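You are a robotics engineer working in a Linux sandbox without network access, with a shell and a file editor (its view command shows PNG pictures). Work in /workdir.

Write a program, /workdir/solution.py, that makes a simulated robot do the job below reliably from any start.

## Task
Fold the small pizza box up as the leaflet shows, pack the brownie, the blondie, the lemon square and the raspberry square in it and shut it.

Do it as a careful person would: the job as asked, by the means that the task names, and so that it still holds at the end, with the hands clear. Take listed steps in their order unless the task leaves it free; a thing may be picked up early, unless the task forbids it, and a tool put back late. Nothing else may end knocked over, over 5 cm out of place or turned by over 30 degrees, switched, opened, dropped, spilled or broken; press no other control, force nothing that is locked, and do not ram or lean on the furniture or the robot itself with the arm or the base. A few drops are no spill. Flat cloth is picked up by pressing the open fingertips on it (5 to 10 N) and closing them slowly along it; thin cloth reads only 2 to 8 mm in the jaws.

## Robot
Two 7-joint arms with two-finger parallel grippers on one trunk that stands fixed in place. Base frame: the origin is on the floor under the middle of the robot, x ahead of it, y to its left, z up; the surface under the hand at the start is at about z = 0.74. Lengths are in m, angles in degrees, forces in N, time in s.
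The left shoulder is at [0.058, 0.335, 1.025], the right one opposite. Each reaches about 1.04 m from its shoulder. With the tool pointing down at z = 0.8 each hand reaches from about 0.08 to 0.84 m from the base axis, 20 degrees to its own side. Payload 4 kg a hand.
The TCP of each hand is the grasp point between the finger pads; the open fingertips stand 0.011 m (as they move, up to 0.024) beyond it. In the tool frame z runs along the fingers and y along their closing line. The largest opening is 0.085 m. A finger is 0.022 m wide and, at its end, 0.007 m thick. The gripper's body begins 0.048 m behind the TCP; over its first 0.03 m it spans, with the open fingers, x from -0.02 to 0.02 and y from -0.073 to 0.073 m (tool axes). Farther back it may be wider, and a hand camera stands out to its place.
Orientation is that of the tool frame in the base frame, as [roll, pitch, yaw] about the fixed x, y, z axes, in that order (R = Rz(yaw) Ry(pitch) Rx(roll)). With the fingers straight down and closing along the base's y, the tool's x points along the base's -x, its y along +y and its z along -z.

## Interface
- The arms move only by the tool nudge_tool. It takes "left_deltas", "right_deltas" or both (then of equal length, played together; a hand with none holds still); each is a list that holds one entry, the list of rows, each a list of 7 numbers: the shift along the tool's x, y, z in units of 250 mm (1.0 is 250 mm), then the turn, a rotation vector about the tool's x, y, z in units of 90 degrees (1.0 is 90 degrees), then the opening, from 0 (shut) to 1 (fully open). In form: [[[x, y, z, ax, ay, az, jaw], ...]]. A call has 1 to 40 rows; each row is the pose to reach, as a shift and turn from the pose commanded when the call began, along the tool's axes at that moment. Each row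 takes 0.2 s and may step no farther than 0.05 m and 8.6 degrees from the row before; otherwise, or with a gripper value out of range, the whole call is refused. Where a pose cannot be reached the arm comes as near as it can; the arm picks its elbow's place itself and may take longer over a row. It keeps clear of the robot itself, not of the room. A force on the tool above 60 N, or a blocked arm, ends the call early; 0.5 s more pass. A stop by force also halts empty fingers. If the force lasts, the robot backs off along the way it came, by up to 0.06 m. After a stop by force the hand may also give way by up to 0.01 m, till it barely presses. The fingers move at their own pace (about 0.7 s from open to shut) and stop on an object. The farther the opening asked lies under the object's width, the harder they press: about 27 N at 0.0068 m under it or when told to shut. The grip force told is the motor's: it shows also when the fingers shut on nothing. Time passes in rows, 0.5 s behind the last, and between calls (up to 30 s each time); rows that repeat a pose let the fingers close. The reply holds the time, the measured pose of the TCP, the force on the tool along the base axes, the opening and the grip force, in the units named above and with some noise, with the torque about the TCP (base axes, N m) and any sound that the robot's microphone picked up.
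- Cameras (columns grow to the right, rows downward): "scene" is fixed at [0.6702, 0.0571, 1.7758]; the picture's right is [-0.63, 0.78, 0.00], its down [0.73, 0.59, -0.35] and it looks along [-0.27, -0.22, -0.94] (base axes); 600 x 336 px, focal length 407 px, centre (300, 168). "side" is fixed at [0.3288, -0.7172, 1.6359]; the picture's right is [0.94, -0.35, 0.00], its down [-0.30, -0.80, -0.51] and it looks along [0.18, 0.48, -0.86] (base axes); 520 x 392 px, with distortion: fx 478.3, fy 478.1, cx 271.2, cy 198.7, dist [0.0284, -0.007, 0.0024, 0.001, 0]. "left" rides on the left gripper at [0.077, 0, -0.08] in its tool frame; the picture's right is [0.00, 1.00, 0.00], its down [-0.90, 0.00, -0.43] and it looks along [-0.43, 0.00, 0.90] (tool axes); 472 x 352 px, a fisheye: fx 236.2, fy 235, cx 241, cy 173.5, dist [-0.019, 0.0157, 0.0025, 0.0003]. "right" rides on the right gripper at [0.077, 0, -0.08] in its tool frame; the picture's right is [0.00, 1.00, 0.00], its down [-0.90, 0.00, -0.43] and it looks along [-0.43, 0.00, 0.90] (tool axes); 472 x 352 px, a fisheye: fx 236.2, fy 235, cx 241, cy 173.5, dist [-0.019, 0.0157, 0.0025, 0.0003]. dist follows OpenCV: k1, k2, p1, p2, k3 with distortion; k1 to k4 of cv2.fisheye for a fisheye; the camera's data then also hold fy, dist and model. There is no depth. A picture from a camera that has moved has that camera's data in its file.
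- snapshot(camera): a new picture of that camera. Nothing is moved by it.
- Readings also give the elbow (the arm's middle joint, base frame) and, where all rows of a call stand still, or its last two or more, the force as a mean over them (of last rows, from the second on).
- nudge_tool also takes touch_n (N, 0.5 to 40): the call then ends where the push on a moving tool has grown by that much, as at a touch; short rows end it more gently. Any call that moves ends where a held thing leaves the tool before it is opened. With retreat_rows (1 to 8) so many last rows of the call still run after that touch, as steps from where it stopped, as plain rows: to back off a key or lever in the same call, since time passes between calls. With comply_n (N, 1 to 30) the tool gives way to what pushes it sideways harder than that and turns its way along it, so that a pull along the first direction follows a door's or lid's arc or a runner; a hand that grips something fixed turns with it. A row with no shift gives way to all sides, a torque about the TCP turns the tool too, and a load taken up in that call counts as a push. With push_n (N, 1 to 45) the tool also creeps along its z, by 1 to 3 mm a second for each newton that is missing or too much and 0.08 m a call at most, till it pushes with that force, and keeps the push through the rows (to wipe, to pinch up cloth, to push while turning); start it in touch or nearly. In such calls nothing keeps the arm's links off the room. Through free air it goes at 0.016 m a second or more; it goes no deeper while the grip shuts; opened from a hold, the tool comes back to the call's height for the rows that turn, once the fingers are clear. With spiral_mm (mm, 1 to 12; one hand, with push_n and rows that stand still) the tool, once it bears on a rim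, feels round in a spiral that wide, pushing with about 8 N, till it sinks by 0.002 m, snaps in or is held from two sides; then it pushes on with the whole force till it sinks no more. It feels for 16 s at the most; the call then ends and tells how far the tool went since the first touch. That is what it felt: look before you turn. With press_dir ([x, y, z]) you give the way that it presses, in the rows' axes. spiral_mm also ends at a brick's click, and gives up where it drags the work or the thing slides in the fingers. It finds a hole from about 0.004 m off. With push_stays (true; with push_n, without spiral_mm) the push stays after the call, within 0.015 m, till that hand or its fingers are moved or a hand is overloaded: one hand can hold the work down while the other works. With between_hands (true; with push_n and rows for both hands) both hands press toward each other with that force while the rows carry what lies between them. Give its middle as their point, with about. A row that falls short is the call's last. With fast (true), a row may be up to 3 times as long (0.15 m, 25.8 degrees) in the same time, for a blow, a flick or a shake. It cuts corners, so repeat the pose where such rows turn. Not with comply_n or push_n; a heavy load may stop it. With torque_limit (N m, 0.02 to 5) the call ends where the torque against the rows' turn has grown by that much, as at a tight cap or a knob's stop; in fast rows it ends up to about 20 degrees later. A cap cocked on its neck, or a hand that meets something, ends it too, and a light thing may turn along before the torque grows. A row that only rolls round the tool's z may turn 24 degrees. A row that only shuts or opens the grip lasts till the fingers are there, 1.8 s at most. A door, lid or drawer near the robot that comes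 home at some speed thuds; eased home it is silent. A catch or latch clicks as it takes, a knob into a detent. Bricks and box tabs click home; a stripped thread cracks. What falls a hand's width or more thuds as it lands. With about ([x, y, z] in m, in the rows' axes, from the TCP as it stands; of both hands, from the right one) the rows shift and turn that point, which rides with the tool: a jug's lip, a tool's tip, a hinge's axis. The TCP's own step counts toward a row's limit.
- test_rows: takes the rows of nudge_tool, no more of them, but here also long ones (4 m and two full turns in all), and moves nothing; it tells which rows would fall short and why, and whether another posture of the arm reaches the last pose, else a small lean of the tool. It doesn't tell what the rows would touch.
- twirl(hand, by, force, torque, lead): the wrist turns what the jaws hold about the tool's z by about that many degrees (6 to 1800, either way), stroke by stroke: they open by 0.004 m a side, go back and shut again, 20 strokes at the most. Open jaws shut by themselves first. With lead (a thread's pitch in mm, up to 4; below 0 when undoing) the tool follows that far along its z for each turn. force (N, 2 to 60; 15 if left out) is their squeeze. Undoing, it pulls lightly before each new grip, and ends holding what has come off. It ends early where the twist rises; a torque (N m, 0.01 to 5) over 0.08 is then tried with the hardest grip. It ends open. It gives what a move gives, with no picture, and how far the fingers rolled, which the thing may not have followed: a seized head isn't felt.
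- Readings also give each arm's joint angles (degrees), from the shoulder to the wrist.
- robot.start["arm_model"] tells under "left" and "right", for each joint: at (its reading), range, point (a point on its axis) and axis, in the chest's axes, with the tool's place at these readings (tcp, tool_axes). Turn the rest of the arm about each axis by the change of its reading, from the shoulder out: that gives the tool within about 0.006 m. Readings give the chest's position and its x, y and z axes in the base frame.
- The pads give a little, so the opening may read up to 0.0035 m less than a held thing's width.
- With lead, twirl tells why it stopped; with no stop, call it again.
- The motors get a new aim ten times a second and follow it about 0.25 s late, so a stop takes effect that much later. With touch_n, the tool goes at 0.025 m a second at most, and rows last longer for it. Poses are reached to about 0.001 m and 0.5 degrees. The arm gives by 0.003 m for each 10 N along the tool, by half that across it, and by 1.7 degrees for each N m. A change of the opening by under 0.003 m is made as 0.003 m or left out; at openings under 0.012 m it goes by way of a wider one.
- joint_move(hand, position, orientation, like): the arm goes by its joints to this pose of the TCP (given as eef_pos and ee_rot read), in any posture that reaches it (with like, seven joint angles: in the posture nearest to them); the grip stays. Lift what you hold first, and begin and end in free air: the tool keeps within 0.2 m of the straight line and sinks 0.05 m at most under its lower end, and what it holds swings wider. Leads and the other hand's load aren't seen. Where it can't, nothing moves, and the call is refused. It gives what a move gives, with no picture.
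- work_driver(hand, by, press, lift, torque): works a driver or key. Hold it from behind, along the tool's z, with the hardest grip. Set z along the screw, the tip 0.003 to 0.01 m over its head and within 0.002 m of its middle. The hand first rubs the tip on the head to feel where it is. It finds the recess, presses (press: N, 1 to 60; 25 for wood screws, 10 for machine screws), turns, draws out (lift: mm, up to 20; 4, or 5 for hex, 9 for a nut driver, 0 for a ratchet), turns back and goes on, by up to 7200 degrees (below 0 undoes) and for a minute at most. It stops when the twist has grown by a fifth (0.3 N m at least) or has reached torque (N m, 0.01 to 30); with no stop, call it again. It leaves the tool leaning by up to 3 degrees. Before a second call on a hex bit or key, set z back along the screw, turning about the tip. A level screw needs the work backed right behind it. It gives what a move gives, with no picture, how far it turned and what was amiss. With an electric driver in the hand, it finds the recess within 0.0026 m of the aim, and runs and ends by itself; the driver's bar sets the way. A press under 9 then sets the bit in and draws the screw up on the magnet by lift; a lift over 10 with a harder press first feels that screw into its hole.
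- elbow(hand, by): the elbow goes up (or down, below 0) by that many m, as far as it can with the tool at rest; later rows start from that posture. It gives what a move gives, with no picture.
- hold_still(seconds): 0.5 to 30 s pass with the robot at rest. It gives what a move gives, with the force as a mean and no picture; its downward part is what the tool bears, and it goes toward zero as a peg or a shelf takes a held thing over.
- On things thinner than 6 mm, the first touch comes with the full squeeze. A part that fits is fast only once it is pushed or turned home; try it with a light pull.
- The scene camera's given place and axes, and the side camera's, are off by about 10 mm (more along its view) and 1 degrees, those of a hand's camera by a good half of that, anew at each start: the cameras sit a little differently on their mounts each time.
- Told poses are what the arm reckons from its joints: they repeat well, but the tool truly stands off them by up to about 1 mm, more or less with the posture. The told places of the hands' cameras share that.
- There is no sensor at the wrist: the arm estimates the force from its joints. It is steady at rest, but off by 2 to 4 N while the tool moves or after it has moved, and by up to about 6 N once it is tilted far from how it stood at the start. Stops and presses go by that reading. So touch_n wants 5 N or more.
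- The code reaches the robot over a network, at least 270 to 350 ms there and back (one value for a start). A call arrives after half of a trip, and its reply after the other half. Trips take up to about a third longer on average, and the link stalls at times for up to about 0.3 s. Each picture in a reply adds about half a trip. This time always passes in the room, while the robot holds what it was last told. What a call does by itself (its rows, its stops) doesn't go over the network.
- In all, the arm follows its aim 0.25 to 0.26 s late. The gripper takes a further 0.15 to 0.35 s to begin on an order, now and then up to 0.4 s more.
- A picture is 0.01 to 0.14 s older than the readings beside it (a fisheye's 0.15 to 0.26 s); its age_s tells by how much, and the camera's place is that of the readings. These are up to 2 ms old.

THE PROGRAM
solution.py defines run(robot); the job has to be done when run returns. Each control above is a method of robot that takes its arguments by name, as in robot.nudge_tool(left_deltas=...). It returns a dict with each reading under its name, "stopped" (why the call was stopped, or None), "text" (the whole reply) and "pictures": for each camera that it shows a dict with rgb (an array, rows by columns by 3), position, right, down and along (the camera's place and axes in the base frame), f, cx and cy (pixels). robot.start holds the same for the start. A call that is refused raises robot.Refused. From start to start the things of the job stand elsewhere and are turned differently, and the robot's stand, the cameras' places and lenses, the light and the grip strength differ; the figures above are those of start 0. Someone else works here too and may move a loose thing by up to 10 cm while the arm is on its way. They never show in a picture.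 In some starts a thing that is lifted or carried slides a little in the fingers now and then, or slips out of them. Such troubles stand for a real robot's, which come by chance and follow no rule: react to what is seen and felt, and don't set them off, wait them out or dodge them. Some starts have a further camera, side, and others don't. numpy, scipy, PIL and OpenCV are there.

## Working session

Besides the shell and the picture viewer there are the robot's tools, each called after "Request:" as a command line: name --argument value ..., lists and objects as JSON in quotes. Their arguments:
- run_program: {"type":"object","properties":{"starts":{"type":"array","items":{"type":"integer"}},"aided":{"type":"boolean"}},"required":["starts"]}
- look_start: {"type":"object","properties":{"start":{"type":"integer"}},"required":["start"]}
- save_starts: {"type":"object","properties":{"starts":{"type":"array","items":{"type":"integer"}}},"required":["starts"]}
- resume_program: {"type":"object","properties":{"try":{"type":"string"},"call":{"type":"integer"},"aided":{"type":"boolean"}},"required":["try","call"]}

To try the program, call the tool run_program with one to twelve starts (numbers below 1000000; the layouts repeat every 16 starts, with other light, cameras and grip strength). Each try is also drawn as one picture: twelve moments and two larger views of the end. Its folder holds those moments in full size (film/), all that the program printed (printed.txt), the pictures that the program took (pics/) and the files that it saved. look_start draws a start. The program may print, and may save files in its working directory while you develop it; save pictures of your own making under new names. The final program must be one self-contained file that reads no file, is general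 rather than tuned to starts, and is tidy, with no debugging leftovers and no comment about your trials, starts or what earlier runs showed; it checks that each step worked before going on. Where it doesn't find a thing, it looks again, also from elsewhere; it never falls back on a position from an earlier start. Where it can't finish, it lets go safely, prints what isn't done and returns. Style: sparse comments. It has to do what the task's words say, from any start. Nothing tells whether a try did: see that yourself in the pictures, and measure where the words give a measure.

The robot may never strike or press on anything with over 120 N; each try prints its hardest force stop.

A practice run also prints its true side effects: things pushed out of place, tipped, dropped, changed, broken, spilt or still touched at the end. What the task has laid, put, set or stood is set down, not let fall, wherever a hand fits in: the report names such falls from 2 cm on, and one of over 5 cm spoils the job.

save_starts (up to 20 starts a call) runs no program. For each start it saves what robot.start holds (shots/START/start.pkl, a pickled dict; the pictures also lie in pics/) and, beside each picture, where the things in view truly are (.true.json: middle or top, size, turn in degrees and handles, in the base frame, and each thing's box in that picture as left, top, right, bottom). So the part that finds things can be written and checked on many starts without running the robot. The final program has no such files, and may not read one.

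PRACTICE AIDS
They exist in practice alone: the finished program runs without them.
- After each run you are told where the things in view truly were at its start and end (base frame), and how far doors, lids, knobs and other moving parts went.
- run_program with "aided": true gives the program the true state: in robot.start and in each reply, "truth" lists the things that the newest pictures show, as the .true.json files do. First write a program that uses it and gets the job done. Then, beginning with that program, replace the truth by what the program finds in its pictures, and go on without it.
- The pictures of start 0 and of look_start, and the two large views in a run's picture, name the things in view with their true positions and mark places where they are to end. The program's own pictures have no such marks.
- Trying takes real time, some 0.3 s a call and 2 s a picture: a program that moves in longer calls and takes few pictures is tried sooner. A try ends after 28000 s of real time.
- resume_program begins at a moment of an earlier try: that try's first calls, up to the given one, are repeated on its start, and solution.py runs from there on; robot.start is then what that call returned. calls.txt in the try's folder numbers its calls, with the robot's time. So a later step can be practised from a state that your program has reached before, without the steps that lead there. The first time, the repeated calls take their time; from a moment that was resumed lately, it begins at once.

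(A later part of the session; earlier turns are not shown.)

```bash
cd /workdir && cat src/a_model.py src/b_view.py
```

```text
"""Fold a small pizza box from its flat blank, pack four cakes in it and shut it."""
import re
from collections import namedtuple
from contextlib import suppress
from functools import partial
from itertools import product

import cv2
import numpy as np
from scipy.ndimage import map_coordinates
from scipy.spatial.transform import Rotation

X, Y, Z = np.eye(3)
HANDS = ('left', 'right')
TABLE = 0.74

# Box frame: origin under the middle of the base, y toward the front wall, z up.
CARD = 0.003
SIDE, EAR, WALL, RISE, RIM = 0.0864, 0.088, 0.0915, 0.051, 0.0069
WING, FLAP = 0.0825, 0.3155
SIDE_LENGTH, INNER_LENGTH, WING_LENGTH, FLAP_LENGTH = 0.051, 0.048, 0.0424, 0.0433
CAKE, CAKE_HEIGHT, BOARD = 0.052, 0.024, 0.01
SIDES = {1: 'far side', -1: 'near side'}
WINGS = {1: 'far wing', -1: 'near wing'}
EARS = {(1, 1): 'far front ear', (1, -1): 'far back ear', (-1, 1): 'near front ear', (-1, -1): 'near back ear'}


class Setback(Exception):
    """A step did not work out and has to be tried again."""


def cosd(a):
    return np.cos(np.radians(a))


def sind(a):
    return np.sin(np.radians(a))


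def rot(axis, degrees):
    return Rotation.from_rotvec(np.asarray(axis, float) * np.radians(degrees)).as_matrix()


def wrap(angle, period=360):
    return (angle + period / 2) % period - period / 2


class Panel:
    """A piece of the blank, with points along its outline; it rises about its crease."""

    def __init__(self, parent, crease, out, corners):
        self.parent = parent
        self.crease = np.r_[crease, CARD / 2]
        self.axis = np.cross(np.r_[out, 0.0], Z)
        corners = np.c_[corners, np.full(len(corners), CARD / 2)]
        points, tangents, plain = [], [], []
        for a, b in zip(corners, np.roll(corners, -1, axis=0)):
            length = np.linalg.norm(b - a)
            count = max(1, round(length / 0.006))
            for k in range(count):
                points.append(a + (b - a) * k / count)
                tangents.append((b - a) / length)
                plain.append(k > 0)
        self.points, self.tangents, self.plain = np.array(points), np.array(tangents), np.array(plain)


def make_panels():
    def band(y0, y1, half0, half1=None):
        half1 = half1 or half0
        return [(-half0, y0), (half0, y0), (half1, y1), (-half1, y1)]

    top, inner = WALL + RISE, WALL + RISE + RIM
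    end = inner + INNER_LENGTH
    tabbed = [(0.083, inner), (0.0812, end), (0.066, end), (0.065, end + 0.0028), (0.031, end + 0.0028), (0.03, end)]
    panels = {
        'base': Panel(None, (0, 0), (0, 1), band(-WALL, WALL, SIDE)),
        'front wall': Panel('base', (0, WALL), (0, 1), band(WALL, top, SIDE)),
        'wall top': Panel('front wall', (0, top), (0, 1), band(top, inner, 0.083)),
        'inner wall': Panel('wall top', (0, inner), (0, 1), tabbed + [(-x, y) for x, y in tabbed[::-1]]),
        'back wall': Panel('base', (0, -WALL), (0, -1), band(-WALL, -top, SIDE)),
        'lid': Panel('back wall', (0, -top), (0, -1), band(-top, -FLAP, WING)),
        'flap': Panel('lid', (0, -FLAP), (0, -1), band(-FLAP, -FLAP - FLAP_LENGTH, 0.078, 0.0653))}
    for s in (1, -1):
        edge = SIDE + SIDE_LENGTH
        panels[SIDES[s]] = Panel('base', (s * SIDE, 0), (s, 0),
                                 [(s * SIDE, -EAR), (s * edge, -EAR), (s * edge, EAR), (s * SIDE, EAR)])
        wing = [(WING, -0.1475), (0.1, -0.158), (0.1156, -0.1767), (0.1249, -0.199), (0.1249, -0.2928), (WING, -0.3095)]
        panels[WINGS[s]] = Panel('lid', (s * WING, 0), (s, 0), np.array(wing) * (s, 1))
        for t in (1, -1):
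            ear = [(0.0885, EAR), (0.1355, EAR), (0.1355, 0.1303), (0.1242, 0.1473), (0.0885, 0.1473)]
            panels[EARS[s, t]] = Panel(SIDES[s], (0, t * EAR), (0, t), np.array(ear) * (s, t))
    return panels


PANELS = make_panels()


def arrange(state):
    """Turn and shift of every panel in the base frame, for the box's place and crease angles."""
    frames = {None: (rot(Z, state['yaw']), np.array([state['x'], state['y'], TABLE]))}
    for name, panel in PANELS.items():
        turn, shift = frames[panel.parent]
        if state.get(name):
            bend = rot(panel.axis, state[name])
            turn, shift = turn @ bend, shift + turn @ (panel.crease - bend @ panel.crease)
        frames[name] = turn, shift
    return frames


def outlines(state):
    """Outline points on both faces of all panels, and the outlines' directions."""
    frames = arrange(state)
    faces, tangents = [], []
    for name, panel in PANELS.items():
        turn, shift = frames[name]
        middle = panel.points @ turn.T + shift
        faces.append([middle - turn[:, 2] * CARD / 2, middle + turn[:, 2] * CARD / 2])
        tangents.append(panel.tangents @ turn.T)
    return np.concatenate(faces, axis=1), np.concatenate(tangents)


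OWNER = np.concatenate([[name] * len(panel.points) for name, panel in PANELS.items()])
PLAIN = np.concatenate([panel.plain for panel in PANELS.values()])
CUTS = np.cumsum([len(panel.points) for panel in PANELS.values()])[:-1]


BLOOM = 0.33  # pixels by which bright card spreads over the darker table


class View:
    """One picture with its camera. `mount` corrects the told camera: shift in m, turn in degrees."""

    def __init__(self, picture, name, mount):
        self.picture, self.name, self.mount = picture, name, mount
        self.rgb = np.asarray(picture['rgb'], np.float32)
        self.axes = np.array([picture[k] for k in ('right', 'down', 'along')], float)
        smooth = cv2.GaussianBlur(self.rgb, (0, 0), 0.7) + 6
        warmth, lit = np.log(smooth[..., 0] / smooth[..., 2]), smooth.max(axis=2) > 50
        cold, warm = np.clip(np.percentile(warmth[lit], [6, 94]), (-0.7, 0.35), (-0.25, 0.8))
        self.level = (warmth - cold) / (warm - cold)
        self.level[~lit] = np.minimum(self.level[~lit], 0.72)
        self.table = self.level < 0.27
        self.card = self.level > 0.73

    def camera(self, mount=None):
        mount = self.mount if mount is None else mount
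        axes = Rotation.from_rotvec(np.radians(mount[3:])).as_matrix() @ self.axes
        return np.array(self.picture['position']) + mount[:3] @ self.axes, axes

    def project(self, points, mount=None):
        lens = self.picture
        position, axes = self.camera(mount)
        x, y, z = np.moveaxis((points - position) @ axes.T, -1, 0)
        r = np.maximum(np.hypot(x, y), 1e-9)
        if lens.get('model') == 'fisheye':
            angle = np.arctan2(r, z)
            inside = np.minimum(angle, 1.3)
            scale = angle * np.polyval([*lens['dist'][::-1], 1], inside ** 2) / r
        else:
            scale = 1 / np.maximum(z, 1e-3)
        return np.stack([lens['cx'] - 0.5 + lens['f'] * x * scale,
                         lens['cy'] - 0.5 + lens.get('fy', lens['f']) * y * scale], axis=-1)

    def sample(self, image, pixels, outside=np.nan):
        return map_coordinates(image.astype(np.float32), [pixels[..., 1], pixels[..., 0]], order=1, cval=outside)

    def hide(self, points):
        """Leaves out the part of the picture that these points span."""
        cv2.fillConvexPoly(self.level, cv2.convexHull(np.round(self.project(points)).astype(np.int32)), np.nan)

    def silhouette(self, pixels):
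        mask = np.zeros(self.level.shape, np.uint8)
        for panel in np.split(np.round(pixels * 16).astype(np.int32), CUTS, axis=1):
            for ring in (*panel, np.concatenate([panel[0], panel[1][::-1]])):
                cv2.fillPoly(mask, [ring], 1, shift=4)
        return mask

    def match(self, state, span):
        """Pairs the outline's points that should show against the table with edges in the picture.

        Also counts the points that the picture contradicts, with table inside them or card outside.
        """
        faces, tangents = outlines(state)
        pixels = self.project(faces)
        mask = self.silhouette(pixels)
        along = self.project(faces[0] + tangents * 1e-3) - pixels[0]
        normal = along[:, ::-1] * (1, -1) / (np.linalg.norm(along, axis=1)[:, None] + 1e-9)
        index, normal = np.tile(np.arange(len(normal)), 2), np.concatenate([normal, -normal])
        face = (((pixels[1] - pixels[0])[index] * normal).sum(axis=1) > 0).astype(int)
        spot = pixels[face, index]
        free = PLAIN[index]
        for step in (2, 5):
            free = free & (self.sample(mask, spot + normal * step, 1) < 0.1)
        index, face, spot, normal = index[free], face[free], spot[free], normal[free]

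        steps = np.arange(-span - 3, span + 3.1, 0.5)
        profile = self.sample(self.level, spot[:, None] + normal[:, None] * steps[:, None])
        before, after = profile[:, 6:-7], profile[:, 7:-6]
        crossing = (before >= 0.5) & (after < 0.5) & (profile[:, :-13] > 0.68) & (profile[:, 13:] < 0.3)
        distance = np.where(crossing, np.abs(steps[6:-7]), np.inf)
        best = distance.argmin(axis=1)
        rows = np.nonzero(crossing.any(axis=1))[0]
        high, low = before[rows, best[rows]], after[rows, best[rows]]
        offset = steps[6:-7][best[rows]] + 0.5 * (high - 0.5) / (high - low) - BLOOM
        wrong = (profile[:, :7] < 0.27).all(axis=1) | (profile[:, -7:] > 0.73).all(axis=1)
        return face[rows], index[rows], normal[rows], spot[rows] + normal[rows] * offset[:, None], wrong.sum()

    def agreement(self, state):
        """Card pixels under the model less table pixels under it."""
        mask = self.silhouette(self.project(outlines(state)[0])) > 0
        return int(self.card[mask].sum()) - int(self.table[mask].sum())


def fit(views, state, free, spans=(12, 8, 5, 3, 3), mounts=()):
    """Moves the model onto the edges. `free` maps the state's keys that may change to their uncertainty.

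    Returns the new state and the share of edges that lie on the model.
    """
    keys = list(free)
    spread = np.array([free[k] for k in keys] + [0.006, 0.006, 0.006, 0.7, 0.7, 0.7] * len(mounts))
    shared = {v.name: v.mount for v in views}
    origin = np.concatenate([[state.get(k, 0.0) for k in keys]] + [shared[name] for name in mounts])

    def unpack(change):
        values = origin + change * spread
        return {**state, **dict(zip(keys, values))}, dict(zip(mounts, values[len(keys):].reshape(-1, 6)))

    def errors(change):
        trial, moved = unpack(change)
        faces = outlines(trial)[0]
        return np.concatenate([((v.project(faces[face, index], moved.get(v.name)) - target) * normal).sum(axis=1)
                               for v, (face, index, normal, target, _) in zip(views, matches)])

    change = np.zeros(len(origin))
    for span in spans:
        matches = [v.match(unpack(change)[0], span) for v in views]
        error = errors(change)
        slope = np.stack([(errors(change + step) - error) / 1e-3 for step in np.eye(len(change)) * 1e-3], axis=1)
        step = np.zeros_like(change)
        for _ in range(6):
            rest = error + slope @ step
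            weight = 0.25 / (1 + (rest / (span / 4)) ** 2)
            normal_matrix = slope.T @ (slope * weight[:, None]) + np.eye(len(change))
            step = np.linalg.solve(normal_matrix, -slope.T @ (weight * error) - change)
        change += step
        for name, mount in unpack(change)[1].items():
            shared[name][:] = mount
    share = (np.abs(rest) < 3).sum() / max(len(rest) + sum(match[4] for match in matches), 25)
    return unpack(change)[0], share


CELL = 0.005
GRID = np.stack(np.meshgrid(np.arange(0.05, 1.0, CELL), np.arange(-1.0, 0.7, CELL), indexing='ij'), axis=-1)


def cells(points):
    """Column and row of table points in a map."""
    return ((points[..., :2] - GRID[0, 0]) / CELL)[..., ::-1]


def seen_as(views, kind):
    """Map of how many views show table, or card, at each place."""
    points = np.dstack([GRID, np.full(GRID.shape[:2], TABLE)])
    return sum(view.sample(getattr(view, kind), view.project(points), 0) for view in views)


def footprint(state):
    mask = np.zeros(GRID.shape[:2], np.uint8)
    for panel in np.split(np.round(cells(outlines(state)[0][0]) * 16).astype(np.int32), CUTS):
        cv2.fillPoly(mask, [panel], 1, shift=4)
    return mask


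def search(views, state, yaws):
    """The place anywhere on the table where the model, as it is folded, best covers card."""
    card, table = seen_as(views, 'card'), seen_as(views, 'table')
    evidence = ((card - table) / np.maximum(card + table, 1)).astype(np.float32)
    size, middle = 80, GRID[95, 170]
    evidence = np.pad(evidence, size)
    found = []
    for yaw in yaws:
        inside = footprint({**state, 'x': middle[0], 'y': middle[1], 'yaw': yaw})
        around = cv2.dilate(inside, np.ones((9, 9), np.uint8)) - inside
        template = (inside - 2.0 * around)[95 - size:96 + size, 170 - size:171 + size].astype(np.float32)
        _, score, _, (column, row) = cv2.minMaxLoc(cv2.matchTemplate(evidence, template, cv2.TM_CCORR))
        found.append((score, yaw, *GRID[row, column]))
    _, yaw, x, y = max(found)
    return {**state, 'x': x, 'y': y, 'yaw': yaw}


Cake = namedtuple('Cake', 'score place yaw colour')


def find_cakes(view, middle, reach, top):
    """Cake-sized squares at height `top` with four straight edges and a plain, warm face; the best first."""
    half = round(CAKE * 500)
    steps = np.arange(-round(reach * 1000), round(reach * 1000) + 1) / 1000
    across, along = np.meshgrid(steps, steps)
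    shade = np.log(cv2.GaussianBlur(view.rgb, (0, 0), 0.6) + 10)
    found = []
    for yaw in range(-45, 45, 3):
        points = np.dstack([along, across, np.full_like(along, top)]) @ rot(Z, yaw).T + (*middle, 0)
        pixels = view.project(points).astype(np.float32)
        image = cv2.GaussianBlur(cv2.remap(shade, pixels, None, cv2.INTER_LINEAR), (0, 0), 1.0)
        shown = cv2.remap(np.ones(shade.shape[:2], np.float32), pixels, None, cv2.INTER_LINEAR) > 0.99
        slopes, sides = np.gradient(image, axis=(0, 1)), []
        for axis, order in enumerate((1, -1)):
            normal, oblique = (np.linalg.norm(cv2.blur(slopes[k], (7, 1)[::order]), axis=2) for k in (axis, 1 - axis))
            edge = cv2.blur(normal / (normal + 0.025 + 3 * oblique), (44, 1)[::order])
            sides += [np.roll(edge, shift, axis) for shift in (-half, half)]
        colours = cv2.blur(image, (40, 40))
        mottle = np.sqrt(np.abs(cv2.blur(image ** 2, (40, 40)) - colours ** 2).mean(axis=2))
        score = 0.7 * np.mean(sides, axis=0) + 0.3 * np.min(sides, axis=0) - 1.5 * mottle
        score *= cv2.erode(shown.astype(np.uint8), np.ones((2 * half + 7,) * 2, np.uint8), borderValue=0)
        score *= (colours[..., 0] - colours[..., 2] > 0.2) & (colours[..., 0] > 3.6)
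        for i, j in np.argwhere((score > 0.36) & (score == cv2.dilate(score, np.ones((21, 21), np.uint8)))):
            found.append(Cake(float(score[i, j]), points[i, j], yaw, colours[i, j]))
    cakes = []
    for cake in sorted(found, key=lambda cake: -cake.score):
        if all(np.linalg.norm(cake.place - other.place) > CAKE * 0.9 for other in cakes):
            cakes.append(cake)
    return [cake for cake in cakes if cake.score - min(0.15, 6 * blending(view, shade, cake)) > 0.36]


def blending(view, shade, cake):
    """Share of a square's surroundings that has its colour, as around a patch of light between shadows."""
    x, y = np.mgrid[-0.06:0.061:0.002, -0.06:0.061:0.002]
    around = np.dstack([x, y, 0 * x])[np.maximum(abs(x), abs(y)) > 0.031] @ rot(Z, cake.yaw).T + cake.place
    difference = np.array([view.sample(shade[..., k], view.project(around)) for k in range(3)]) - cake.colour[:, None]
    return (np.linalg.norm(difference - 0.85 * difference.mean(axis=0), axis=0) < 0.045).mean()
```

```bash
cd /workdir && cat src/c_hands.py; cat build.sh mk.py ed.py; cat dev/lidt.py; ls dev; ls runs | tail -30
```

```text
Pose = namedtuple('Pose', 'position turn opening')


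def fingertip(opening):
    """How far the fingers' ends stand beyond the TCP."""
    return np.sqrt(0.0575 ** 2 - (opening / 2 - 0.0057) ** 2) - 0.033


def pointing(heading, lean=(0, 0)):
    """Tool pointing down with its camera toward `heading`, the wrist leaning toward x and y by `lean`."""
    return rot((-lean[1], lean[0], 0), 1) @ rot(Z, heading) @ np.diag([1.0, -1.0, -1.0])


def tip_at(point, turn, opening=0.0, offset=(0, 0)):
    """Pose that brings a point in the plane of the fingers' ends (tool x, y) to `point`."""
    return Pose(np.asarray(point, float) - turn @ (*offset, fingertip(opening)), turn, opening)


def shifted(pose, shift):
    return pose._replace(position=pose.position + shift)


class Arm:
    def __init__(self, start, hand):
        model = start['arm_model'][hand]
        self.at, self.points, self.axes = (np.array(model[k], float) for k in ('at', 'point', 'axis'))
        self.axes /= np.linalg.norm(self.axes, axis=1)[:, None]
        self.chest, self.tcp = np.array(start['chest position']), np.array(model['tcp'])
        self.turn = Rotation.from_matrix(np.array(model['tool_axes']).T).as_matrix()

    def forward(self, joints):
        """TCP, tool axes and the Jacobian (shift rows, then turn rows)."""
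        turn, shift, points, axes = np.eye(3), self.chest, [], []
        for axis, point, angle in zip(self.axes, self.points, joints - self.at):
            points.append(turn @ point + shift)
            axes.append(turn @ axis)
            bend = rot(axis, angle)
            turn, shift = turn @ bend, shift + turn @ (point - bend @ point)
        tcp = turn @ self.tcp + shift
        return tcp, turn @ self.turn, np.vstack([np.cross(axes, tcp - points).T, np.transpose(axes)])

    def elbow_up(self, position, turn):
        """Joint angles for a pose, with the elbow up and the third joint near -25 degrees."""
        joints = np.array([0.0, 20, -25, 90, 0, 70, 0])
        for i in range(60):
            tcp, axes, jacobian = self.forward(joints)
            error = np.r_[position - tcp, 0.3 * Rotation.from_matrix(turn @ axes.T).as_rotvec()]
            jacobian[3:] *= 0.3
            inverse = jacobian.T @ np.linalg.inv(jacobian @ jacobian.T + 1e-4 * np.eye(6))
            step = inverse @ error
            if i < 40:
                step += (np.eye(7) - inverse @ jacobian)[:, 2] * np.radians(-25 - joints[2]) * 0.3
            joints += np.degrees(step / max(1, np.abs(step).max() / 0.3))
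        return joints


class Hands:
    """Plays paths of base-frame poses. `aim` is what a hand is to hold, `told` what the robot holds for it."""

    def __init__(self, robot):
        self.robot, self.reply = robot, robot.start
        self.arms = {hand: Arm(robot.start, hand) for hand in HANDS}
        self.aim = {hand: Pose(*self.measured(hand), 0.085) for hand in HANDS}
        self.told = dict(self.aim)
        self.clicks = 0

    def call(self, name, **arguments):
        try:
            reply = getattr(self.robot, name)(**arguments)
        except self.robot.Refused as reason:
            raise Setback(reason) from reason
        if 'left_eef_pos' in reply:
            self.reply = reply
        self.clicks += sum(line.count('click') for line in reply['text'].splitlines() if 'heard' in line)
        return reply

    def wait(self, seconds):
        self.call('hold_still', seconds=seconds)

    def measured(self, hand):
        turn = Rotation.from_euler('xyz', self.reply[hand + '_ee_rot'], degrees=True).as_matrix()
        return np.array(self.reply[hand + '_eef_pos']), turn

    def settle(self, hand):
        """Takes the measured pose as the commanded one; only for a hand that bears no load."""
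        self.aim[hand] = self.told[hand] = Pose(*self.measured(hand), self.aim[hand].opening)

    def give(self, hand):
        """Metres that the tool yields per newton, as a matrix."""
        _, axes, jacobian = self.arms[hand].forward(np.array(self.reply[hand + '_joint angles']))
        return 1.5e-4 * (np.eye(3) + np.outer(axes[:, 2], axes[:, 2])) + 1e-3 * jacobian[:3] @ jacobian[:3].T

    def load(self, hand):
        """Force on the tool, from how far it has yielded."""
        return np.linalg.solve(self.give(hand), self.measured(hand)[0] - self.aim[hand].position)

    def rows(self, paths, step, turn):
        """Cuts paths of equal length into rows that the robot accepts."""
        rows = {hand: [] for hand in paths}
        for goals in zip(*paths.values()):
            legs = []
            for hand, goal in zip(paths, goals):
                last = (rows[hand] or [self.told[hand]])[-1]
                spin = Rotation.from_matrix(last.turn.T @ goal.turn).as_rotvec(degrees=True)
                legs.append((last, goal.position - last.position, spin, goal.opening))
            count = 1 + int(max(max(np.linalg.norm(shift) / step, np.linalg.norm(spin) / turn)
                                for _, shift, spin, _ in legs) - 1e-6)
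            for hand, (last, shift, spin, opening) in zip(paths, legs):
                rows[hand] += [Pose(last.position + shift * k, last.turn @ rot(spin, k), opening)
                               for k in np.arange(1, count + 1) / count]
        return rows

    def deltas(self, hand, rows):
        position, turn, _ = self.told[hand]
        return [[np.r_[turn.T @ (row.position - position) / 0.25,
                       Rotation.from_matrix(turn.T @ row.turn).as_rotvec(degrees=True) / 90,
                       np.clip(row.opening / 0.085, 0, 1)].tolist() for row in rows]]

    def move(self, left=None, right=None, step=0.04, turn=8, rest=0, **options):
        """Goes through the poses of both hands in step. Returns False if a touch ended the move."""
        paths = {hand: [path] if isinstance(path, Pose) else list(path) for hand, path in zip(HANDS, (left, right)) if path}
        length = max(map(len, paths.values())) + rest
        for _ in range(15):
            for hand in HANDS:
                if hand in paths or self.told[hand] is not self.aim[hand]:
                    path = paths.get(hand, [self.aim[hand]])
                    paths[hand] = path + path[-1:] * (length - len(path))
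            rows = self.rows(paths, step, turn)
            count = min(next((i for i, row in enumerate(path) if np.trace(self.told[hand].turn.T @ row.turn) < -0.9),
                             len(path)) for hand, path in rows.items())
            count = min(count, 40)
            reply = self.call('nudge_tool', **options,
                              **{hand + '_deltas': self.deltas(hand, path[:count]) for hand, path in rows.items()})
            stop = re.search(r'stopped in row (\d+)', reply['text'])
            count = min(count, int(stop[1])) if stop else count
            for hand, path in rows.items():
                self.aim[hand] = self.told[hand] = path[count - 1]
                paths[hand], length = path[count:], len(path) - count
            for hand in HANDS:
                if reply['stopped'] or hand + ' hand out of reach' in reply['text']:
                    self.told[hand] = Pose(*self.measured(hand), self.aim[hand].opening)
            if reply['stopped'] and 'left the tool' not in reply['text']:
                for hand in HANDS:
                    self.settle(hand)
                if 'touch_n' in options:
                    return False
                raise Setback('the arm was stopped')
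            if not length:
                return True
        for hand in HANDS:
            self.settle(hand)
        raise Setback('the arm does not get on')

    def go(self, hand, path, **options):
        return self.move(**{hand: path}, **options)

    def route(self, hand, goal, height):
        """Up to `height` over the table, across, and down; the wrist turns the way its last joint allows."""
        start = self.aim[hand]
        first, last = (pose._replace(position=np.r_[pose.position[:2], max(pose.position[2], TABLE + height + 0.024)])
                       for pose in (start, goal))
        middle = -50 if hand == 'left' else 20
        a, b = (middle + wrap(np.degrees(np.arctan2(pose.turn[1, 0], pose.turn[0, 0])) - middle)
                for pose in (start, goal))
        halfway = Pose((first.position + last.position) / 2, pointing((a + b) / 2), goal.opening)
        if abs(a - b) < 150:
            halfway = halfway._replace(turn=Rotation.from_matrix([start.turn, goal.turn]).mean().as_matrix())
        return [first, halfway, last, goal]

    def travel(self, left=None, right=None, height=0.11):
        goals = {hand: goal for hand, goal in zip(HANDS, (left, right)) if goal}
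        self.move(**{hand: self.route(hand, goal, height) for hand, goal in goals.items()}, rest=1)
        for hand in goals:
            self.settle(hand)

    def ready(self):
        """Brings both arms, high over the table, into a posture from which all the work can be reached."""
        homes = {hand: Pose(np.array([0.40, 0.28 * s, TABLE + 0.36]), self.aim[hand].turn, 0.085)
                 for hand, s in zip(HANDS, (1, -1))}
        self.travel(**homes, height=0.33)
        for hand, heading in zip(HANDS, (90, -90)):
            position = homes[hand].position
            like = self.arms[hand].elbow_up(position, pointing(heading))
            self.call('joint_move', hand=hand, position=position.tolist(), orientation=[180, 0, heading],
                      like=like.tolist())
            self.settle(hand)


cd /workdir; cat src/a_model.py src/b_view.py src/c_hands.py src/d_work.py src/e_job.py > full.py
cp full.py solution.py
if [ -n "$1" ]; then printf '\n\n%s\n' "$1" >> solution.py; cat dev/harness.py >> solution.py; fi
python3 -c "import solution"
# python3 mk.py [last] [tries] [try first]  -> dev solution.py
import sys,pickle,glob,subprocess,os
a=sys.argv[1:]+[None]*4
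last=int(a[0] or 99); tries=int(a[1] or 3); first=0; res=''
if a[2]:
    d=(glob.glob(f'runs/{a[2]}') or sorted(glob.glob(f'runs/{a[2]}*')))[-1]; first=int(a[3]); n,res=pickle.load(open(d+'/ck.pkl','rb'))[first]; print('resume',d[5:],'call',n)
src=''.join(open(f).read() for f in sorted(glob.glob('src/*.py')))
open('full.py','w').write(src)
open('solution.py','w').write(src+f'\n\nFIRST,LAST,TRIES={first},{last},{tries}\nRESUME={res!r}\nSTEPS=[{os.environ.get("STEPS","")}]\n'+open('dev/harness.py').read()+(open(os.environ['EXTRA']).read() if 'EXTRA' in os.environ else ''))
subprocess.run([sys.executable,'-c','import solution'])
def sub(f,old,new,n=1):
    f='/workdir/src/'+{'a':'a_model','b':'b_view','c':'c_hands','d':'d_work','e':'e_job'}[f]+'.py'
    s=open(f).read(); assert s.count(old)==n,(s.count(old),old); open(f,'w').write(s.replace(old,new))
exec(open('/workdir/dev/vt.py').read())
import os,re
from PIL import Image
def load(path):
    p=json.load(open(path[:-4]+'.json')); p['rgb']=np.array(Image.open(path).convert('RGB')); return p
SHUT={**dict.fromkeys(PANELS,90),'base':0,'far wing':101,'near wing':101}
dry.py
e1.py
e10.py
e11.py
e12.py
e13.py
e14.py
e15.py
e16.py
e17.py
e18.py
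e19.py
e2.py
e20.py
e21.py
e22.py
e3.py
e30.py
e4.py
e5.py
e6.py
e7.py
e8.py
e9.py
harness.py
lib.py
lidt.py
mapt.py
steps.py
stepwise.py
vt.py
x1.py
x2.py
056_start1
057_start1
058_start1
059_start1
060_start1
061_start16
061_start17
061_start19
061_start20
061_start21
061_start22
061_start23
061_start26
061_start27
061_start29
061_start31
061_start34
062_start22
063_start101
063_start102
063_start103
063_start104
063_start105
063_start106
063_start108
063_start109
063_start110
063_start97
063_start98
063_start99
```

```bash
cd /workdir && cat dev/harness.py; cat runs/063_start106/printed.txt; ls runs/063_start106 runs/063_start106/pics | tail -30; grep -n "left the tool\|slid\|slip" runs/063_start101/calls.txt | head; wc -l runs/063_start101/calls.txt; sed -n 1,3p runs/063_start101/calls.txt | cut -c1-300
```

```text
import pickle, sys, base64, zlib, time as _time, traceback
np.set_printoptions(suppress=True, precision=4, linewidth=200)
_TN={'left side':'far side','right side':'near side','left lid wing':'far wing','right lid wing':'near wing','lid flap':'flap','left front ear':'far front ear','left back ear':'far back ear','right front ear':'near front ear','right back ear':'near back ear'}
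_L=[]; _P=[]; _CK={}; _T={}; _N=[0]; _J=[None]; _C={}
def _ab(n): return ''.join(w[0] for w in n.split()) if ' ' in n else n
def _upd(truth):
    ch=[]
    for d in truth or []:
        n=d['name']; new={}
        if n=='small pizza box': new=dict(x=d['centre'][0],y=d['centre'][1],yaw=wrap(d['yaw']+180),tilt=d.get('tilt',0))
        elif n.startswith('small pizza box') and 'now' in d: new={_TN.get(n[16:],n[16:]):d['now']}
        elif n in ('brownie','blondie','lemon square','raspberry square'):
            if n not in _C or np.linalg.norm(np.subtract(_C[n][:3],d['centre']))>.004:
                if n in _C: ch.append(f"{n[:4]}={d['centre']}/{d['yaw']}")
                _C[n]=[*d['centre'],d['yaw']]
        for k,v in new.items():
            tol=.0015 if k in 'xy' else .9 if k in('yaw','tilt') else .45 if k in('wall top','inner wall','front wall') and _T.get('wall top',0)>60 and _T.get('wall top',0)<85 else 1.9
            if abs(_T.get('_'+k,0)-v)>tol: ch.append(f"{_ab(k)}={v:.3f}" if k in 'xy' else f"{_ab(k)}={v:.1f}" if tol==.45 else f"{_ab(k)}={v:.0f}"); _T['_'+k]=v
            _T[k]=v
    return ' '.join(ch)
class _Proxy:
    def __init__(s,r): s.r=r; s.start=r.start; s.Refused=r.Refused
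    def __getattr__(s,name):
        def f(**kw):
            if _N[0]>900: raise KeyboardInterrupt
            st=[]; fr=sys._getframe(1)
            while fr:
                if fr.f_code.co_name not in ('call','move','go','work','wait','view','<lambda>','<listcomp>','run','_run','succeeds','f','g','<module>') and fr.f_code.co_filename==f.__code__.co_filename and not fr.f_code.co_name.startswith('_'): st.append(f'{fr.f_code.co_name}')
                fr=fr.f_back
            st=st or ['x']
            try: r=getattr(s.r,name)(**kw)
            except s.r.Refused as e:
                _N[0]+=1; _L.append(f'REFUSED {st} {e}'); raise
            _N[0]+=1
            ch=_upd(r.get('truth'))
            if name=='snapshot':
                p=dict(r['pictures'][kw['camera']]); p.update(cam=kw['camera'],tag=f'{len(_P)} {st[0]}<{st[min(1,len(st)-1)]}',truth=dict(_T),cakes=dict(_C),state=dict(_J[0].state),mount=_J[0].mounts.get(kw['camera'],np.zeros(6)).copy()); _P.append(p)
                if ch: _L.append(f'[{_N[0]}] snap {len(_P)-1} {ch}')
                return r
            F=' '.join(f"{h[0].upper()}{np.round(r[h+'_wrist_force']).astype(int).tolist()}".replace(' ','') for h in HANDS if np.linalg.norm(r[h+'_wrist_force'])>5.5)
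            G=' '.join(f"g{h[0]}={r[h+'_grip_width']:.4f}/{r[h+'_gripper_force']}" for h in HANDS if r[h+'_gripper_force']>0.2 and _J[0].hands.aim[h].opening+r[h+'_grip_width']>0.003)
            if st[0:1] and st[0] in ('press_edge','fold','hold') and 'x' in _T:
                for h in HANDS:
                    p=np.array(r[h+'_eef_pos']); R_=Rotation.from_euler('xyz',r[h+'_ee_rot'],degrees=True).as_matrix()
                    c=np.array([p+R_@(a,b,fingertip(0)) for a in (-.011,.011) for b in (-.007,.007)])
                    if h==_J[0].holder: G+=f" hz={(c[:,2].min()-TABLE)*1000:.1f}"
                    elif c[:,2].min()<TABLE+.06:
                        q=(c.mean(0)-(_T['x'],_T['y'],0))@rot(Z,_T['yaw']); G+=f" tip={q[0]*1000:.1f},{q[1]*1000:.1f},{(c[:,2].min()-TABLE)*1000:.1f}"
            extra=[l[:160] for l in r['text'].split('\n') if not l.startswith(('time','left_','right_','chest','left joints','right joints','truth')) and 'as much as was asked' not in l and l.strip() and ('heard' in l or 'short' in l or 'reach' in l or 'stopped' in l)]
            if ch or extra or G or st[0] not in ('travel','ready') : _L.append(f"[{_N[0]}] {r['time']:.0f}s {'<'.join(st[:2])} {F} {G} {ch}"+''.join('\n     !! '+l for l in extra))
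            return r
        return f
_refit=Bench.refit
def _r2(self,views,spans=(14,9,5,3,3)):
    try: _refit(self,views,spans)
    except Setback: _L.append('   refit FAILED'); raise
    finally:
        s=self.state
        if 'x' in _T:
            e=[(s['x']-_T['x'])*1000,(s['y']-_T['y'])*1000,wrap(s['yaw']-_T['yaw'])]
            _L.append(f"   fit p{len(_P)-1} err {e[0]:.1f} {e[1]:.1f} {e[2]:.1f} sh{_S[0]:.2f} "+' '.join(f"{_ab(k)}={s[k]:.0f}/{_T.get(k,0):.0f}" for k in PANELS if s.get(k) and abs(s[k]-_T.get(k,0))>5))
Bench.refit=_r2
_S=[0]; _fit=fit
def fit(*a,**k):
    r=_fit(*a,**k); _S[0]=r[1]; return r
_measure=Bench.measure
def _m2(self,name,*a,**k):
    r=_measure(self,name,*a,**k); _L.append(f'   MEASURE {name} {r:.0f} true {_T.get(name,0):.0f}'); return r
Bench.measure=_m2
_init=Job.__init__
def _i2(self,robot):
    _J[0]=self; _init(self,robot)
    if RESUME:
        d=pickle.loads(zlib.decompress(base64.b64decode(RESUME)))
        _N[0]=d.pop('N'); _T.update(d.pop('T')); _C.update(d.pop('C')); h=d.pop('hands')
        self.hands.aim={k:Pose(*v) for k,v in h[0].items()}
        self.hands.told={k:(self.hands.aim[k] if v is None else Pose(*v)) for k,v in h[1].items()}
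        for k in HANDS: self.hands.arms[k].__dict__.update(h[2][k])
        if 'inland' not in d: d['inland']=cv2.distanceTransform(d.pop('table'),cv2.DIST_L2,5)*CELL
        d['contact']=d['contact'] and Pose(*d['contact']); self.__dict__.update(d)
Job.__init__=_i2
_steps=Job.steps
def _s2(self):
    def wrapped(i,name,step):
        def g(attempt):
            if not attempt:
                d={k:v for k,v in self.__dict__.items() if k!='hands'}; H=self.hands
                d.update(N=_N[0],T=_T,C=_C,contact=self.contact and tuple(self.contact),hands=({k:tuple(v) for k,v in H.aim.items()},{k:None if v is H.aim[k] else tuple(v) for k,v in H.told.items()},{k:v.__dict__ for k,v in H.arms.items()}))
                _CK[i]=(_N[0],base64.b64encode(zlib.compress(pickle.dumps(d))).decode())
            _L.append(f'=== {i} {name} (attempt {attempt}) call {_N[0]} t={self.hands.reply["time"]:.0f}')
            if attempt>=TRIES: raise KeyboardInterrupt
            try: step(attempt)
            except Setback as e:
                _L.append(f'   SETBACK {e}')
                if attempt+1>=TRIES and TRIES<3: raise KeyboardInterrupt
                raise
        return g
    a=[(n,wrapped(i,n,s)) for i,(n,s) in enumerate(_steps(self))]
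    return [a[i] for i in STEPS] if STEPS else a[FIRST:LAST+1]
Job.steps=_s2
_run=run
def run(robot):
    try:
        _run(_Proxy(robot))
    except KeyboardInterrupt: pass
    except Exception: _L.append(traceback.format_exc())
    finally:
        _L.append('END '+' '.join(f'{_ab(k)}={v:.0f}' for k,v in _T.items() if k[0]!='_' and k not in 'xy')+f' t={_J[0].hands.reply["time"]:.0f} cpu={_time.process_time():.0f}')
        open('log.txt','w').write('\n'.join(_L)+'\n'); pickle.dump(_P,open('pics.pkl','wb')); pickle.dump(_CK,open('ck.pkl','wb'))
shut the lid: the lid is not shut
shut the lid: the box is not where it was
shut the lid: the box is not where it was
shut the lid: the box is not where it was
Not done: shut the lid
369_right.json
369_right.png
389_left.json
389_left.png
390_right.json
390_right.png
395_right.json
395_right.png
397_right.json
397_right.png
401_left.json
401_left.png
402_right.json
402_right.png
407_right.json
407_right.png
409_right.json
409_right.png
412_left.json
412_left.png
413_right.json
413_right.png
418_right.json
418_right.png
420_right.json
420_right.png
424_left.json
424_left.png
425_right.json
425_right.png
399 runs/063_start101/calls.txt
1 2.4 s nudge_tool
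2 16.3 s joint_move
3 29.3 s joint_move
```

```bash
cd /workdir && tail -90 runs/063_start101/calls.txt | cut -c1-200; cat dev/vt.py; grep -n "OWNER\|\bX\b" -r src dev/*.py *.py | grep -v "^full\|^solution\|^pure" | head -20
```

```text
310 803.7 s nudge_tool
311 805.8 s nudge_tool
312 810.7 s nudge_tool
313 811.1 s snapshot
314 813.3 s nudge_tool
315 814.8 s nudge_tool
316 816.4 s nudge_tool
317 818.4 s nudge_tool
318 820.7 s nudge_tool
319 821.1 s snapshot
320 823.6 s nudge_tool
321 825.4 s nudge_tool
322 825.8 s snapshot
323 830.0 s nudge_tool
324 830.5 s snapshot
325 835.8 s nudge_tool
326 836.2 s snapshot
327 841.3 s nudge_tool
328 841.7 s snapshot
329 843.6 s nudge_tool
330 846.7 s nudge_tool
331 849.0 s nudge_tool
332 850.8 s nudge_tool
333 853.2 s nudge_tool
334 854.9 s nudge_tool
335 858.5 s nudge_tool
336 860.0 s hold_still
337 861.3 s hold_still
338 862.7 s hold_still
339 864.2 s hold_still
340 865.6 s hold_still
341 867.0 s hold_still
342 868.4 s hold_still
343 869.7 s hold_still
344 871.6 s nudge_tool
345 874.0 s nudge_tool
346 879.1 s nudge_tool
347 883.1 s nudge_tool
348 883.4 s snapshot
349 886.7 s nudge_tool
350 887.1 s snapshot
351 890.0 s nudge_tool
352 892.0 s nudge_tool
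353 897.1 s nudge_tool
354 897.5 s snapshot
355 901.7 s nudge_tool
356 902.0 s snapshot
357 907.0 s nudge_tool
358 907.5 s snapshot
359 912.6 s nudge_tool
360 912.9 s snapshot
361 914.8 s nudge_tool
362 917.9 s nudge_tool
363 920.1 s nudge_tool
364 922.0 s nudge_tool
365 924.1 s nudge_tool
366 927.1 s nudge_tool
367 929.4 s nudge_tool
368 929.8 s snapshot
369 932.1 s nudge_tool
370 933.6 s nudge_tool
371 935.2 s nudge_tool
372 937.2 s nudge_tool
373 939.5 s nudge_tool
374 940.0 s snapshot
375 944.2 s nudge_tool
376 944.5 s snapshot
377 945.1 s snapshot
378 946.8 s nudge_tool
379 952.4 s nudge_tool
380 953.8 s nudge_tool
381 957.1 s nudge_tool
382 959.0 s nudge_tool
383 963.2 s nudge_tool
384 965.0 s nudge_tool
385 966.1 s nudge_tool
386 967.2 s nudge_tool
387 969.6 s nudge_tool
388 971.1 s nudge_tool
389 974.9 s nudge_tool
390 985.8 s hold_still
391 988.0 s nudge_tool
392 990.9 s nudge_tool
393 996.4 s nudge_tool
394 998.2 s nudge_tool
395 1009.2 s hold_still
396 1009.6 s snapshot
397 1010.2 s snapshot
398 1012.2 s nudge_tool
399 1014.5 s nudge_tool
import pickle,glob,json,time
exec(open('/workdir/src/a_model.py').read()); exec(open('/workdir/src/b_view.py').read())
np.set_printoptions(suppress=True, precision=4, linewidth=200)
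TN={'left side':'far side','right side':'near side','left lid wing':'far wing','right lid wing':'near wing','lid flap':'flap','left front ear':'far front ear','left back ear':'far back ear','right front ear':'near front ear','right back ear':'near back ear'}
def tstate(truth):
    s={}
    for d in truth:
        n=d['name']
        if n=='small pizza box': s.update(x=d['centre'][0],y=d['centre'][1],yaw=wrap(d['yaw']+180))
        elif n.startswith('small pizza box') and 'now' in d: s[TN.get(n[16:],n[16:])]=d['now']
    return s
def draw(v,state,sc=2,span=4,text=''):
    im=cv2.resize(v.rgb.astype(np.uint8),None,fx=sc,fy=sc,interpolation=cv2.INTER_CUBIC).copy()
    px=v.project(outlines(state)[0])
    for p in np.split(px,CUTS,axis=1): cv2.polylines(im,[np.round(((p[1]+.5)*sc-.5)*16).astype(np.int32)],True,(255,0,255),1,cv2.LINE_AA,4)
    for t in v.match(state,span)[3]: cv2.circle(im,tuple(np.round(((t+.5)*sc-.5)*16).astype(int)),24,(0,255,0),-1,cv2.LINE_AA,4)
    cv2.putText(im,text,(4,16),0,0.55,(255,255,0),2)
    return im
def sheet(ims,nc,name='a'):
    while len(ims)%nc: ims.append(ims[0]*0)
    cv2.imwrite(f'/workdir/pics/{name}.png',np.vstack([np.hstack(ims[i:i+nc]) for i in range(0,len(ims),nc)])[...,::-1])
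POSE={'x':.02,'y':.02,'yaw':5}
src/a_model.py:13:X, Y, Z = np.eye(3)
src/a_model.py:122:OWNER = np.concatenate([[name] * len(panel.points) for name, panel in PANELS.items()])
dev/e1.py:7:    Rh = B @ rot(X, 25) @ down(-90)
dev/e1.py:11:    Rf = B @ rot(X, -0) @ rot(Y, -8) @ down(90)
dev/e1.py:21:    b.shift('right', B @ X * 0.012, touch_n=5, step=0.001); b.say('edge'); b.angles()
dev/e12.py:3:    H, n = np.array([-SIDE, 0, 0]), -X; r = 0.038
dev/e2.py:5:    b.move(right=(P(-0.02, 0.22, 0.06), B @ rot(X, -55) @ rot(Y, 0) @ down(30), 0.085))
dev/e3.py:4:    Rh = B @ rot(X, -25) @ rot(Y, 20) @ down(0)
dev/e3.py:22:        b.move(left=[pose(I - Z * 0.001), pose(Hh - X * (L - pre) - Z * 0.001)], step=0.003, rest=1); b.say('push'); b.angles()
dev/e4.py:4:    Rh = B @ rot(X, -25) @ rot(Y, 25) @ down(0)
dev/e4.py:20:    b.move(left=[pose(I - Z * 0.001), pose(Hh - X * (L - pre) - Z * 0.001)], step=0.003, rest=1); b.say('push'); b.angles()
dev/e4.py:22:    b.move(left=[pose(I - Z * 0.001), pose(Hh - X * (L - pre) - Z * 0.001)], step=0.004, rest=1); b.say('push'); b.angles()
dev/e6.py:30:        b.move(right=[pose(I + Z * 0.0), pose(I - Z * 0.001), pose(Hh + X * (L - 0.008) - Z * 0.001)], step=0.003, rest=1); b.say('push'); b.angles()
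dev/e6.py:36:        b.move(right=[arc(a, 0, -0.02), pose(I + X * 0.01 + Z * 0.005)]); b.angles()
dev/e8.py:37:        b.move(right=[pose(I + Z * 0.0), pose(I - Z * 0.001), pose(Hh + X * (L - 0.008) - Z * 0.001)], step=0.003, rest=1); b.say('push'); b.angles()
dev/e8.py:43:        b.move(right=[arc(a, 0, -0.02), pose(I + X * 0.01 + Z * 0.005)]); b.angles()
dev/e9.py:10:        b.move(right=[pose(I), pose(I - Z * dn), pose(Hh + X * (L - pre) - Z * dn)], step=0.003, rest=1); b.say('push'); b.angles()
dev/e9.py:17:        b.move(right=[arc(a, -0.02), pose(I + X * 0.01 + Z * 0.005)]); b.angles()
dev/lib.py:6:X, Y, Z = np.eye(3)
cam.py:18:    X,Y=np.meshgrid(xs,ys)
```

```bash
cd /workdir && for r in runs/061_start*; do echo $r $(grep -E "carry" $r/log.txt | grep -o "gl=[0-9./]*" | tr '\n' ' '); done; grep -E -A22 "=== 13" runs/061_start16/log.txt | cut -c1-170; grep -h "left the tool" -B3 -A8 runs/0[56]*/log.txt | cut -c1-170 | head -70
```

```text
runs/061_start16 gl=0.0471/1.3 gl=0.0471/1.4 gl=0.0476/1.7 gl=0.0476/0.9 gl=0.0471/1.6 gl=0.0471/1.5 gl=0.0476/1.7 gl=0.0476/1.0
runs/061_start17 gl=0.0480/1.3 gl=0.0480/1.8 gl=0.0484/1.6 gl=0.0484/1.7 gl=0.0480/0.9 gl=0.0480/0.8 gl=0.0480/1.2 gl=0.0480/1.6
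runs/061_start19 gl=0.0472/2.2 gl=0.0472/1.5 gl=0.0482/1.3 gl=0.0482/1.5 gl=0.0479/1.7 gl=0.0479/2.3 gl=0.0479/2.0 gl=0.0479/1.5
runs/061_start20 gl=0.0480/1.2 gl=0.0480/1.5 gl=0.0480/1.4 gl=0.0480/1.2 gl=0.0472/1.8 gl=0.0472/1.8 gl=0.0476/1.3 gl=0.0476/1.5
runs/061_start21 gl=0.0468/2.0 gl=0.0468/1.6 gl=0.0463/1.8 gl=0.0463/1.8 gl=0.0463/2.4 gl=0.0463/2.1 gl=0.0463/2.2 gl=0.0463/2.2
runs/061_start22
runs/061_start23 gl=0.0473/1.5 gl=0.0473/2.1 gl=0.0479/1.5 gl=0.0479/1.2 gl=0.0473/1.6 gl=0.0473/1.5 gl=0.0473/1.6 gl=0.0473/2.1
runs/061_start26 gl=0.0479/1.8 gl=0.0479/2.0 gl=0.0484/1.1 gl=0.0484/1.8 gl=0.0479/1.9 gl=0.0479/1.5 gl=0.0484/1.3 gl=0.0484/1.5
runs/061_start27 gl=0.0471/2.3 gl=0.0471/1.6 gl=0.0477/0.8 gl=0.0477/0.9 gl=0.0471/1.6 gl=0.0471/1.2 gl=0.0471/1.7 gl=0.0471/1.5
runs/061_start29 gl=0.0476/1.9 gl=0.0476/1.2 gl=0.0473/1.2 gl=0.0473/1.8 gl=0.0476/1.3 gl=0.0476/1.0 gl=0.0468/1.9 gl=0.0468/1.8
runs/061_start31 gl=0.0473/1.4 gl=0.0473/1.1 gl=0.0473/1.5 gl=0.0473/1.8 gl=0.0485/1.0 gl=0.0485/1.2 gl=0.0473/1.8 gl=0.0473/1.9
runs/061_start34 gl=0.0481/1.5 gl=0.0481/1.2 gl=0.0481/1.0 gl=0.0481/1.5 gl=0.0481/1.2 gl=0.0481/1.0 gl=0.0481/1.5 gl=0.0481/1.8
=== 13 cake 1 (attempt 0) call 258 t=684
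   fit p79 err 1.0 0.6 0.4 sh1.00 
[266] 704s pick<pack   
[267] 706s pick<pack   
[268] 709s pick<pack   
[269] 711s pick<pack   
[270] 713s pick<pack  gl=0.0471/1.5 
[271] 718s carry<pack  gl=0.0471/1.3 lemo=[0.467, -0.216, 0.819]/-92.0
[273] 720s carry<pack  gl=0.0471/1.4 
[274] 722s set_down<pack  gl=0.0471/1.9 lemo=[0.468, -0.217, 0.77]/-92.0
[275] 723s set_down<pack  gl=0.0471/1.4 lemo=[0.468, -0.216, 0.759]/-92.0
[276] 725s set_down<pack   x=0.432 lemo=[0.468, -0.216, 0.755]/-92.0
   fit p83 err 2.5 0.4 0.0 sh0.92 
=== 14 cake 2 (attempt 0) call 278 t=728
   fit p84 err 2.7 0.5 0.0 sh0.93 
[286] 744s pick<pack   
[287] 747s pick<pack   
[288] 750s pick<pack   
[289] 751s pick<pack  gl=0.0513/0.6 
[290] 753s pick<pack  gl=0.0481/1.5 
[291] 759s carry<pack  gl=0.0476/1.7 rasp=[0.399, -0.213, 0.82]/-2.0
[293] 761s carry<pack  gl=0.0476/0.9 
[294] 762s set_down<pack  gl=0.0476/1.4 rasp=[0.398, -0.214, 0.771]/-2.0
[156] 445s lock_front<front R[1,-8,27]  wt=5 iw=102 nfe=90 ffe=90
[157] 447s lock_front<front R[1,-8,27] gl=0.0400/0.8 iw=117 wt=7
[158] 449s lock_front<front R[0,-2,6] gl=0.0336/0.5 iw=132 fw=88
     !! stopped in row 5 (left hand): the held thing left the tool; the commanded pose is now the measured one
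[159] 451s lock_front<front L[-2,2,8] R[3,-10,30] gl=0.0252/3.8 iw=140 wt=12 fw=90
[160] 453s lock_front<front L[-1,-1,6] R[3,-9,30] gl=0.0192/10.9 iw=134 wt=28
[161] 455s lock_front<front L[2,-2,6] R[3,-9,30] gl=0.0132/18.2 y=-0.161 iw=127 wt=46
[162] 459s lock_front<front L[-2,-1,6] R[3,-9,30] gl=0.0092/36.2 iw=122 wt=57
[163] 461s lock_front<front R[2,-8,30] gl=0.0120/3.1 wt=52
[164] 465s travel<lock_front  gl=0.0120/4.1 
[165] 467s lock_front<front  gl=0.0120/2.6 
[166] 469s lock_front<front R[1,-2,26] gl=0.0112/1.5 iw=108 wt=70
--
[187] 508s lock_front<front R[0,-7,24] gl=0.0528/1.2 y=-0.130
[188] 511s lock_front<front R[0,-6,24] gl=0.0444/1.7 wt=5 iw=101
[189] 514s lock_front<front  gl=0.0396/2.1 iw=115
     !! stopped in row 5 (left hand): the held thing left the tool; the commanded pose is now the measured one
[190] 516s lock_front<front   iw=132 wt=8 fw=88
     !! stopped in row 5 (left hand): the held thing left the tool; the commanded pose is now the measured one
[191] 517s lock_front<front R[2,-8,27] gl=0.0336/0.6 
[192] 520s lock_front<front  gl=0.0260/3.0 iw=139 fw=90 wt=14
     !! stopped in row 4 (left hand): the held thing left the tool; the commanded pose is now the measured one
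[193] 523s lock_front<front R[2,-6,26] gl=0.0188/9.3 iw=132 wt=31
[194] 525s lock_front<front L[-1,-6,3] R[2,-6,26] gl=0.0136/18.6 iw=127 wt=45
[195] 528s lock_front<front L[-8,-3,4] R[2,-4,25] gl=0.0092/29.9 iw=122 wt=58
[196] 531s lock_front<front R[2,-4,26] gl=0.0116/1.3 wt=54
[197] 535s travel<lock_front  gl=0.0120/2.3 y=-0.128 yaw=-1
[198] 537s lock_front<front  gl=0.0120/1.7 
[199] 539s lock_front<front R[0,-1,38] gl=0.0116/0.7 iw=107 wt=70
[200] 542s lock_front<front R[0,-1,38] gl=0.0092/31.6 iw=110.2 fw=90.0
--
[141] 394s lock_front<front L[-1,8,3] R[2,-3,25] gl=0.0539/4.7 
[142] 397s lock_front<front L[-1,7,6] R[2,-3,25] gl=0.0469/4.2 iw=97 wt=7 nfe=93 ffe=93
[143] 399s lock_front<front  gl=0.0407/1.5 x=0.442 y=-0.180 iw=113 nfe=90 ffe=90
     !! stopped in row 5 (left hand): the held thing left the tool; the commanded pose is now the measured one
[144] 401s lock_front<front L[0,2,6] R[2,-5,27] gl=0.0332/1.6 iw=129 wt=10
[145] 403s lock_front<front L[-1,3,9] R[2,-5,27] gl=0.0255/3.0 iw=140
[146] 404s lock_front<front L[1,-1,9] R[2,-5,27] gl=0.0216/13.4 iw=137 wt=21
[147] 406s lock_front<front L[3,-2,7] R[2,-5,27] gl=0.0147/13.6 iw=129 wt=41
[148] 410s lock_front<front L[-2,-6,5] R[2,-4,27] gl=0.0092/25.2 iw=122 wt=58
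[149] 412s lock_front<front R[2,-4,27] gl=0.0117/1.0 wt=54
[150] 417s travel<lock_front  gl=0.0123/1.9 y=-0.178
[151] 418s lock_front<front  gl=0.0123/2.6 
--
[140] 398s lock_front<front L[0,9,-1] R[2,-2,22] gl=0.0853/3.4 fw=90 nfe=90 ffe=90
[141] 400s lock_front<front R[2,-8,22] gl=0.0528/1.5 y=-0.158
[142] 403s lock_front<front  gl=0.0441/0.9 y=-0.160 wt=5 iw=102
     !! stopped in row 12 (left hand): the held thing left the tool; the commanded pose is now the measured one
[143] 405s lock_front<front R[1,-9,25] gl=0.0400/0.9 iw=122 wt=7 fw=85
[144] 407s lock_front<front R[1,-8,25]  iw=136 fw=89
[145] 409s lock_front<front  gl=0.0252/3.0 iw=139 wt=13
     !! stopped in row 4 (left hand): the held thing left the tool; the commanded pose is now the measured one
[146] 411s lock_front<front L[0,-4,7] R[0,-6,28] gl=0.0197/10.5 y=-0.158 iw=134 wt=28
[147] 413s lock_front<front L[1,-8,4] R[0,-6,28] gl=0.0145/17.1 iw=129 wt=42
[148] 417s lock_front<front L[-3,-6,4] R[0,-4,28] gl=0.0093/24.9 iw=122 wt=58
[149] 419s lock_front<front R[0,-4,28] gl=0.0119/2.9 y=-0.156 wt=52
[150] 423s travel<lock_front  gl=0.0125/3.1 
[151] 425s lock_front<front  gl=0.0125/2.4 
[152] 427s lock_front<front R[1,-3,34] gl=0.0116/0.8 iw=107 wt=70
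[153] 429s lock_front<front R[1,-3,34] gl=0.0093/23.0 iw=110.3 fw=90.0
--
[149] 433s lock_front<front R[-1,-8,26] gl=0.0452/0.4 wt=6 iw=101
[150] 434s lock_front<front R[-1,-7,26] gl=0.0404/0.3 iw=118 wt=8 fw=88
[151] 437s lock_front<front R[-1,0,5] gl=0.0324/0.9 y=-0.192 iw=132
     !! stopped in row 5 (left hand): the held thing left the tool; the commanded pose is now the measured one
[152] 440s lock_front<front R[-1,-1,6] gl=0.0268/5.2 y=-0.190 iw=140 fw=90 wt=12
     !! stopped in row 6 (left hand): the held thing left the tool; the commanded pose is now the measured one
[153] 442s lock_front<front R[-1,-5,29] gl=0.0208/10.2 iw=134 wt=26
[154] 444s lock_front<front L[-2,0,6] R[-1,-5,29] gl=0.0160/13.5 iw=130 wt=38
[155] 448s lock_front<front R[-1,-5,29] gl=0.0092/22.0 iw=122 wt=58
```

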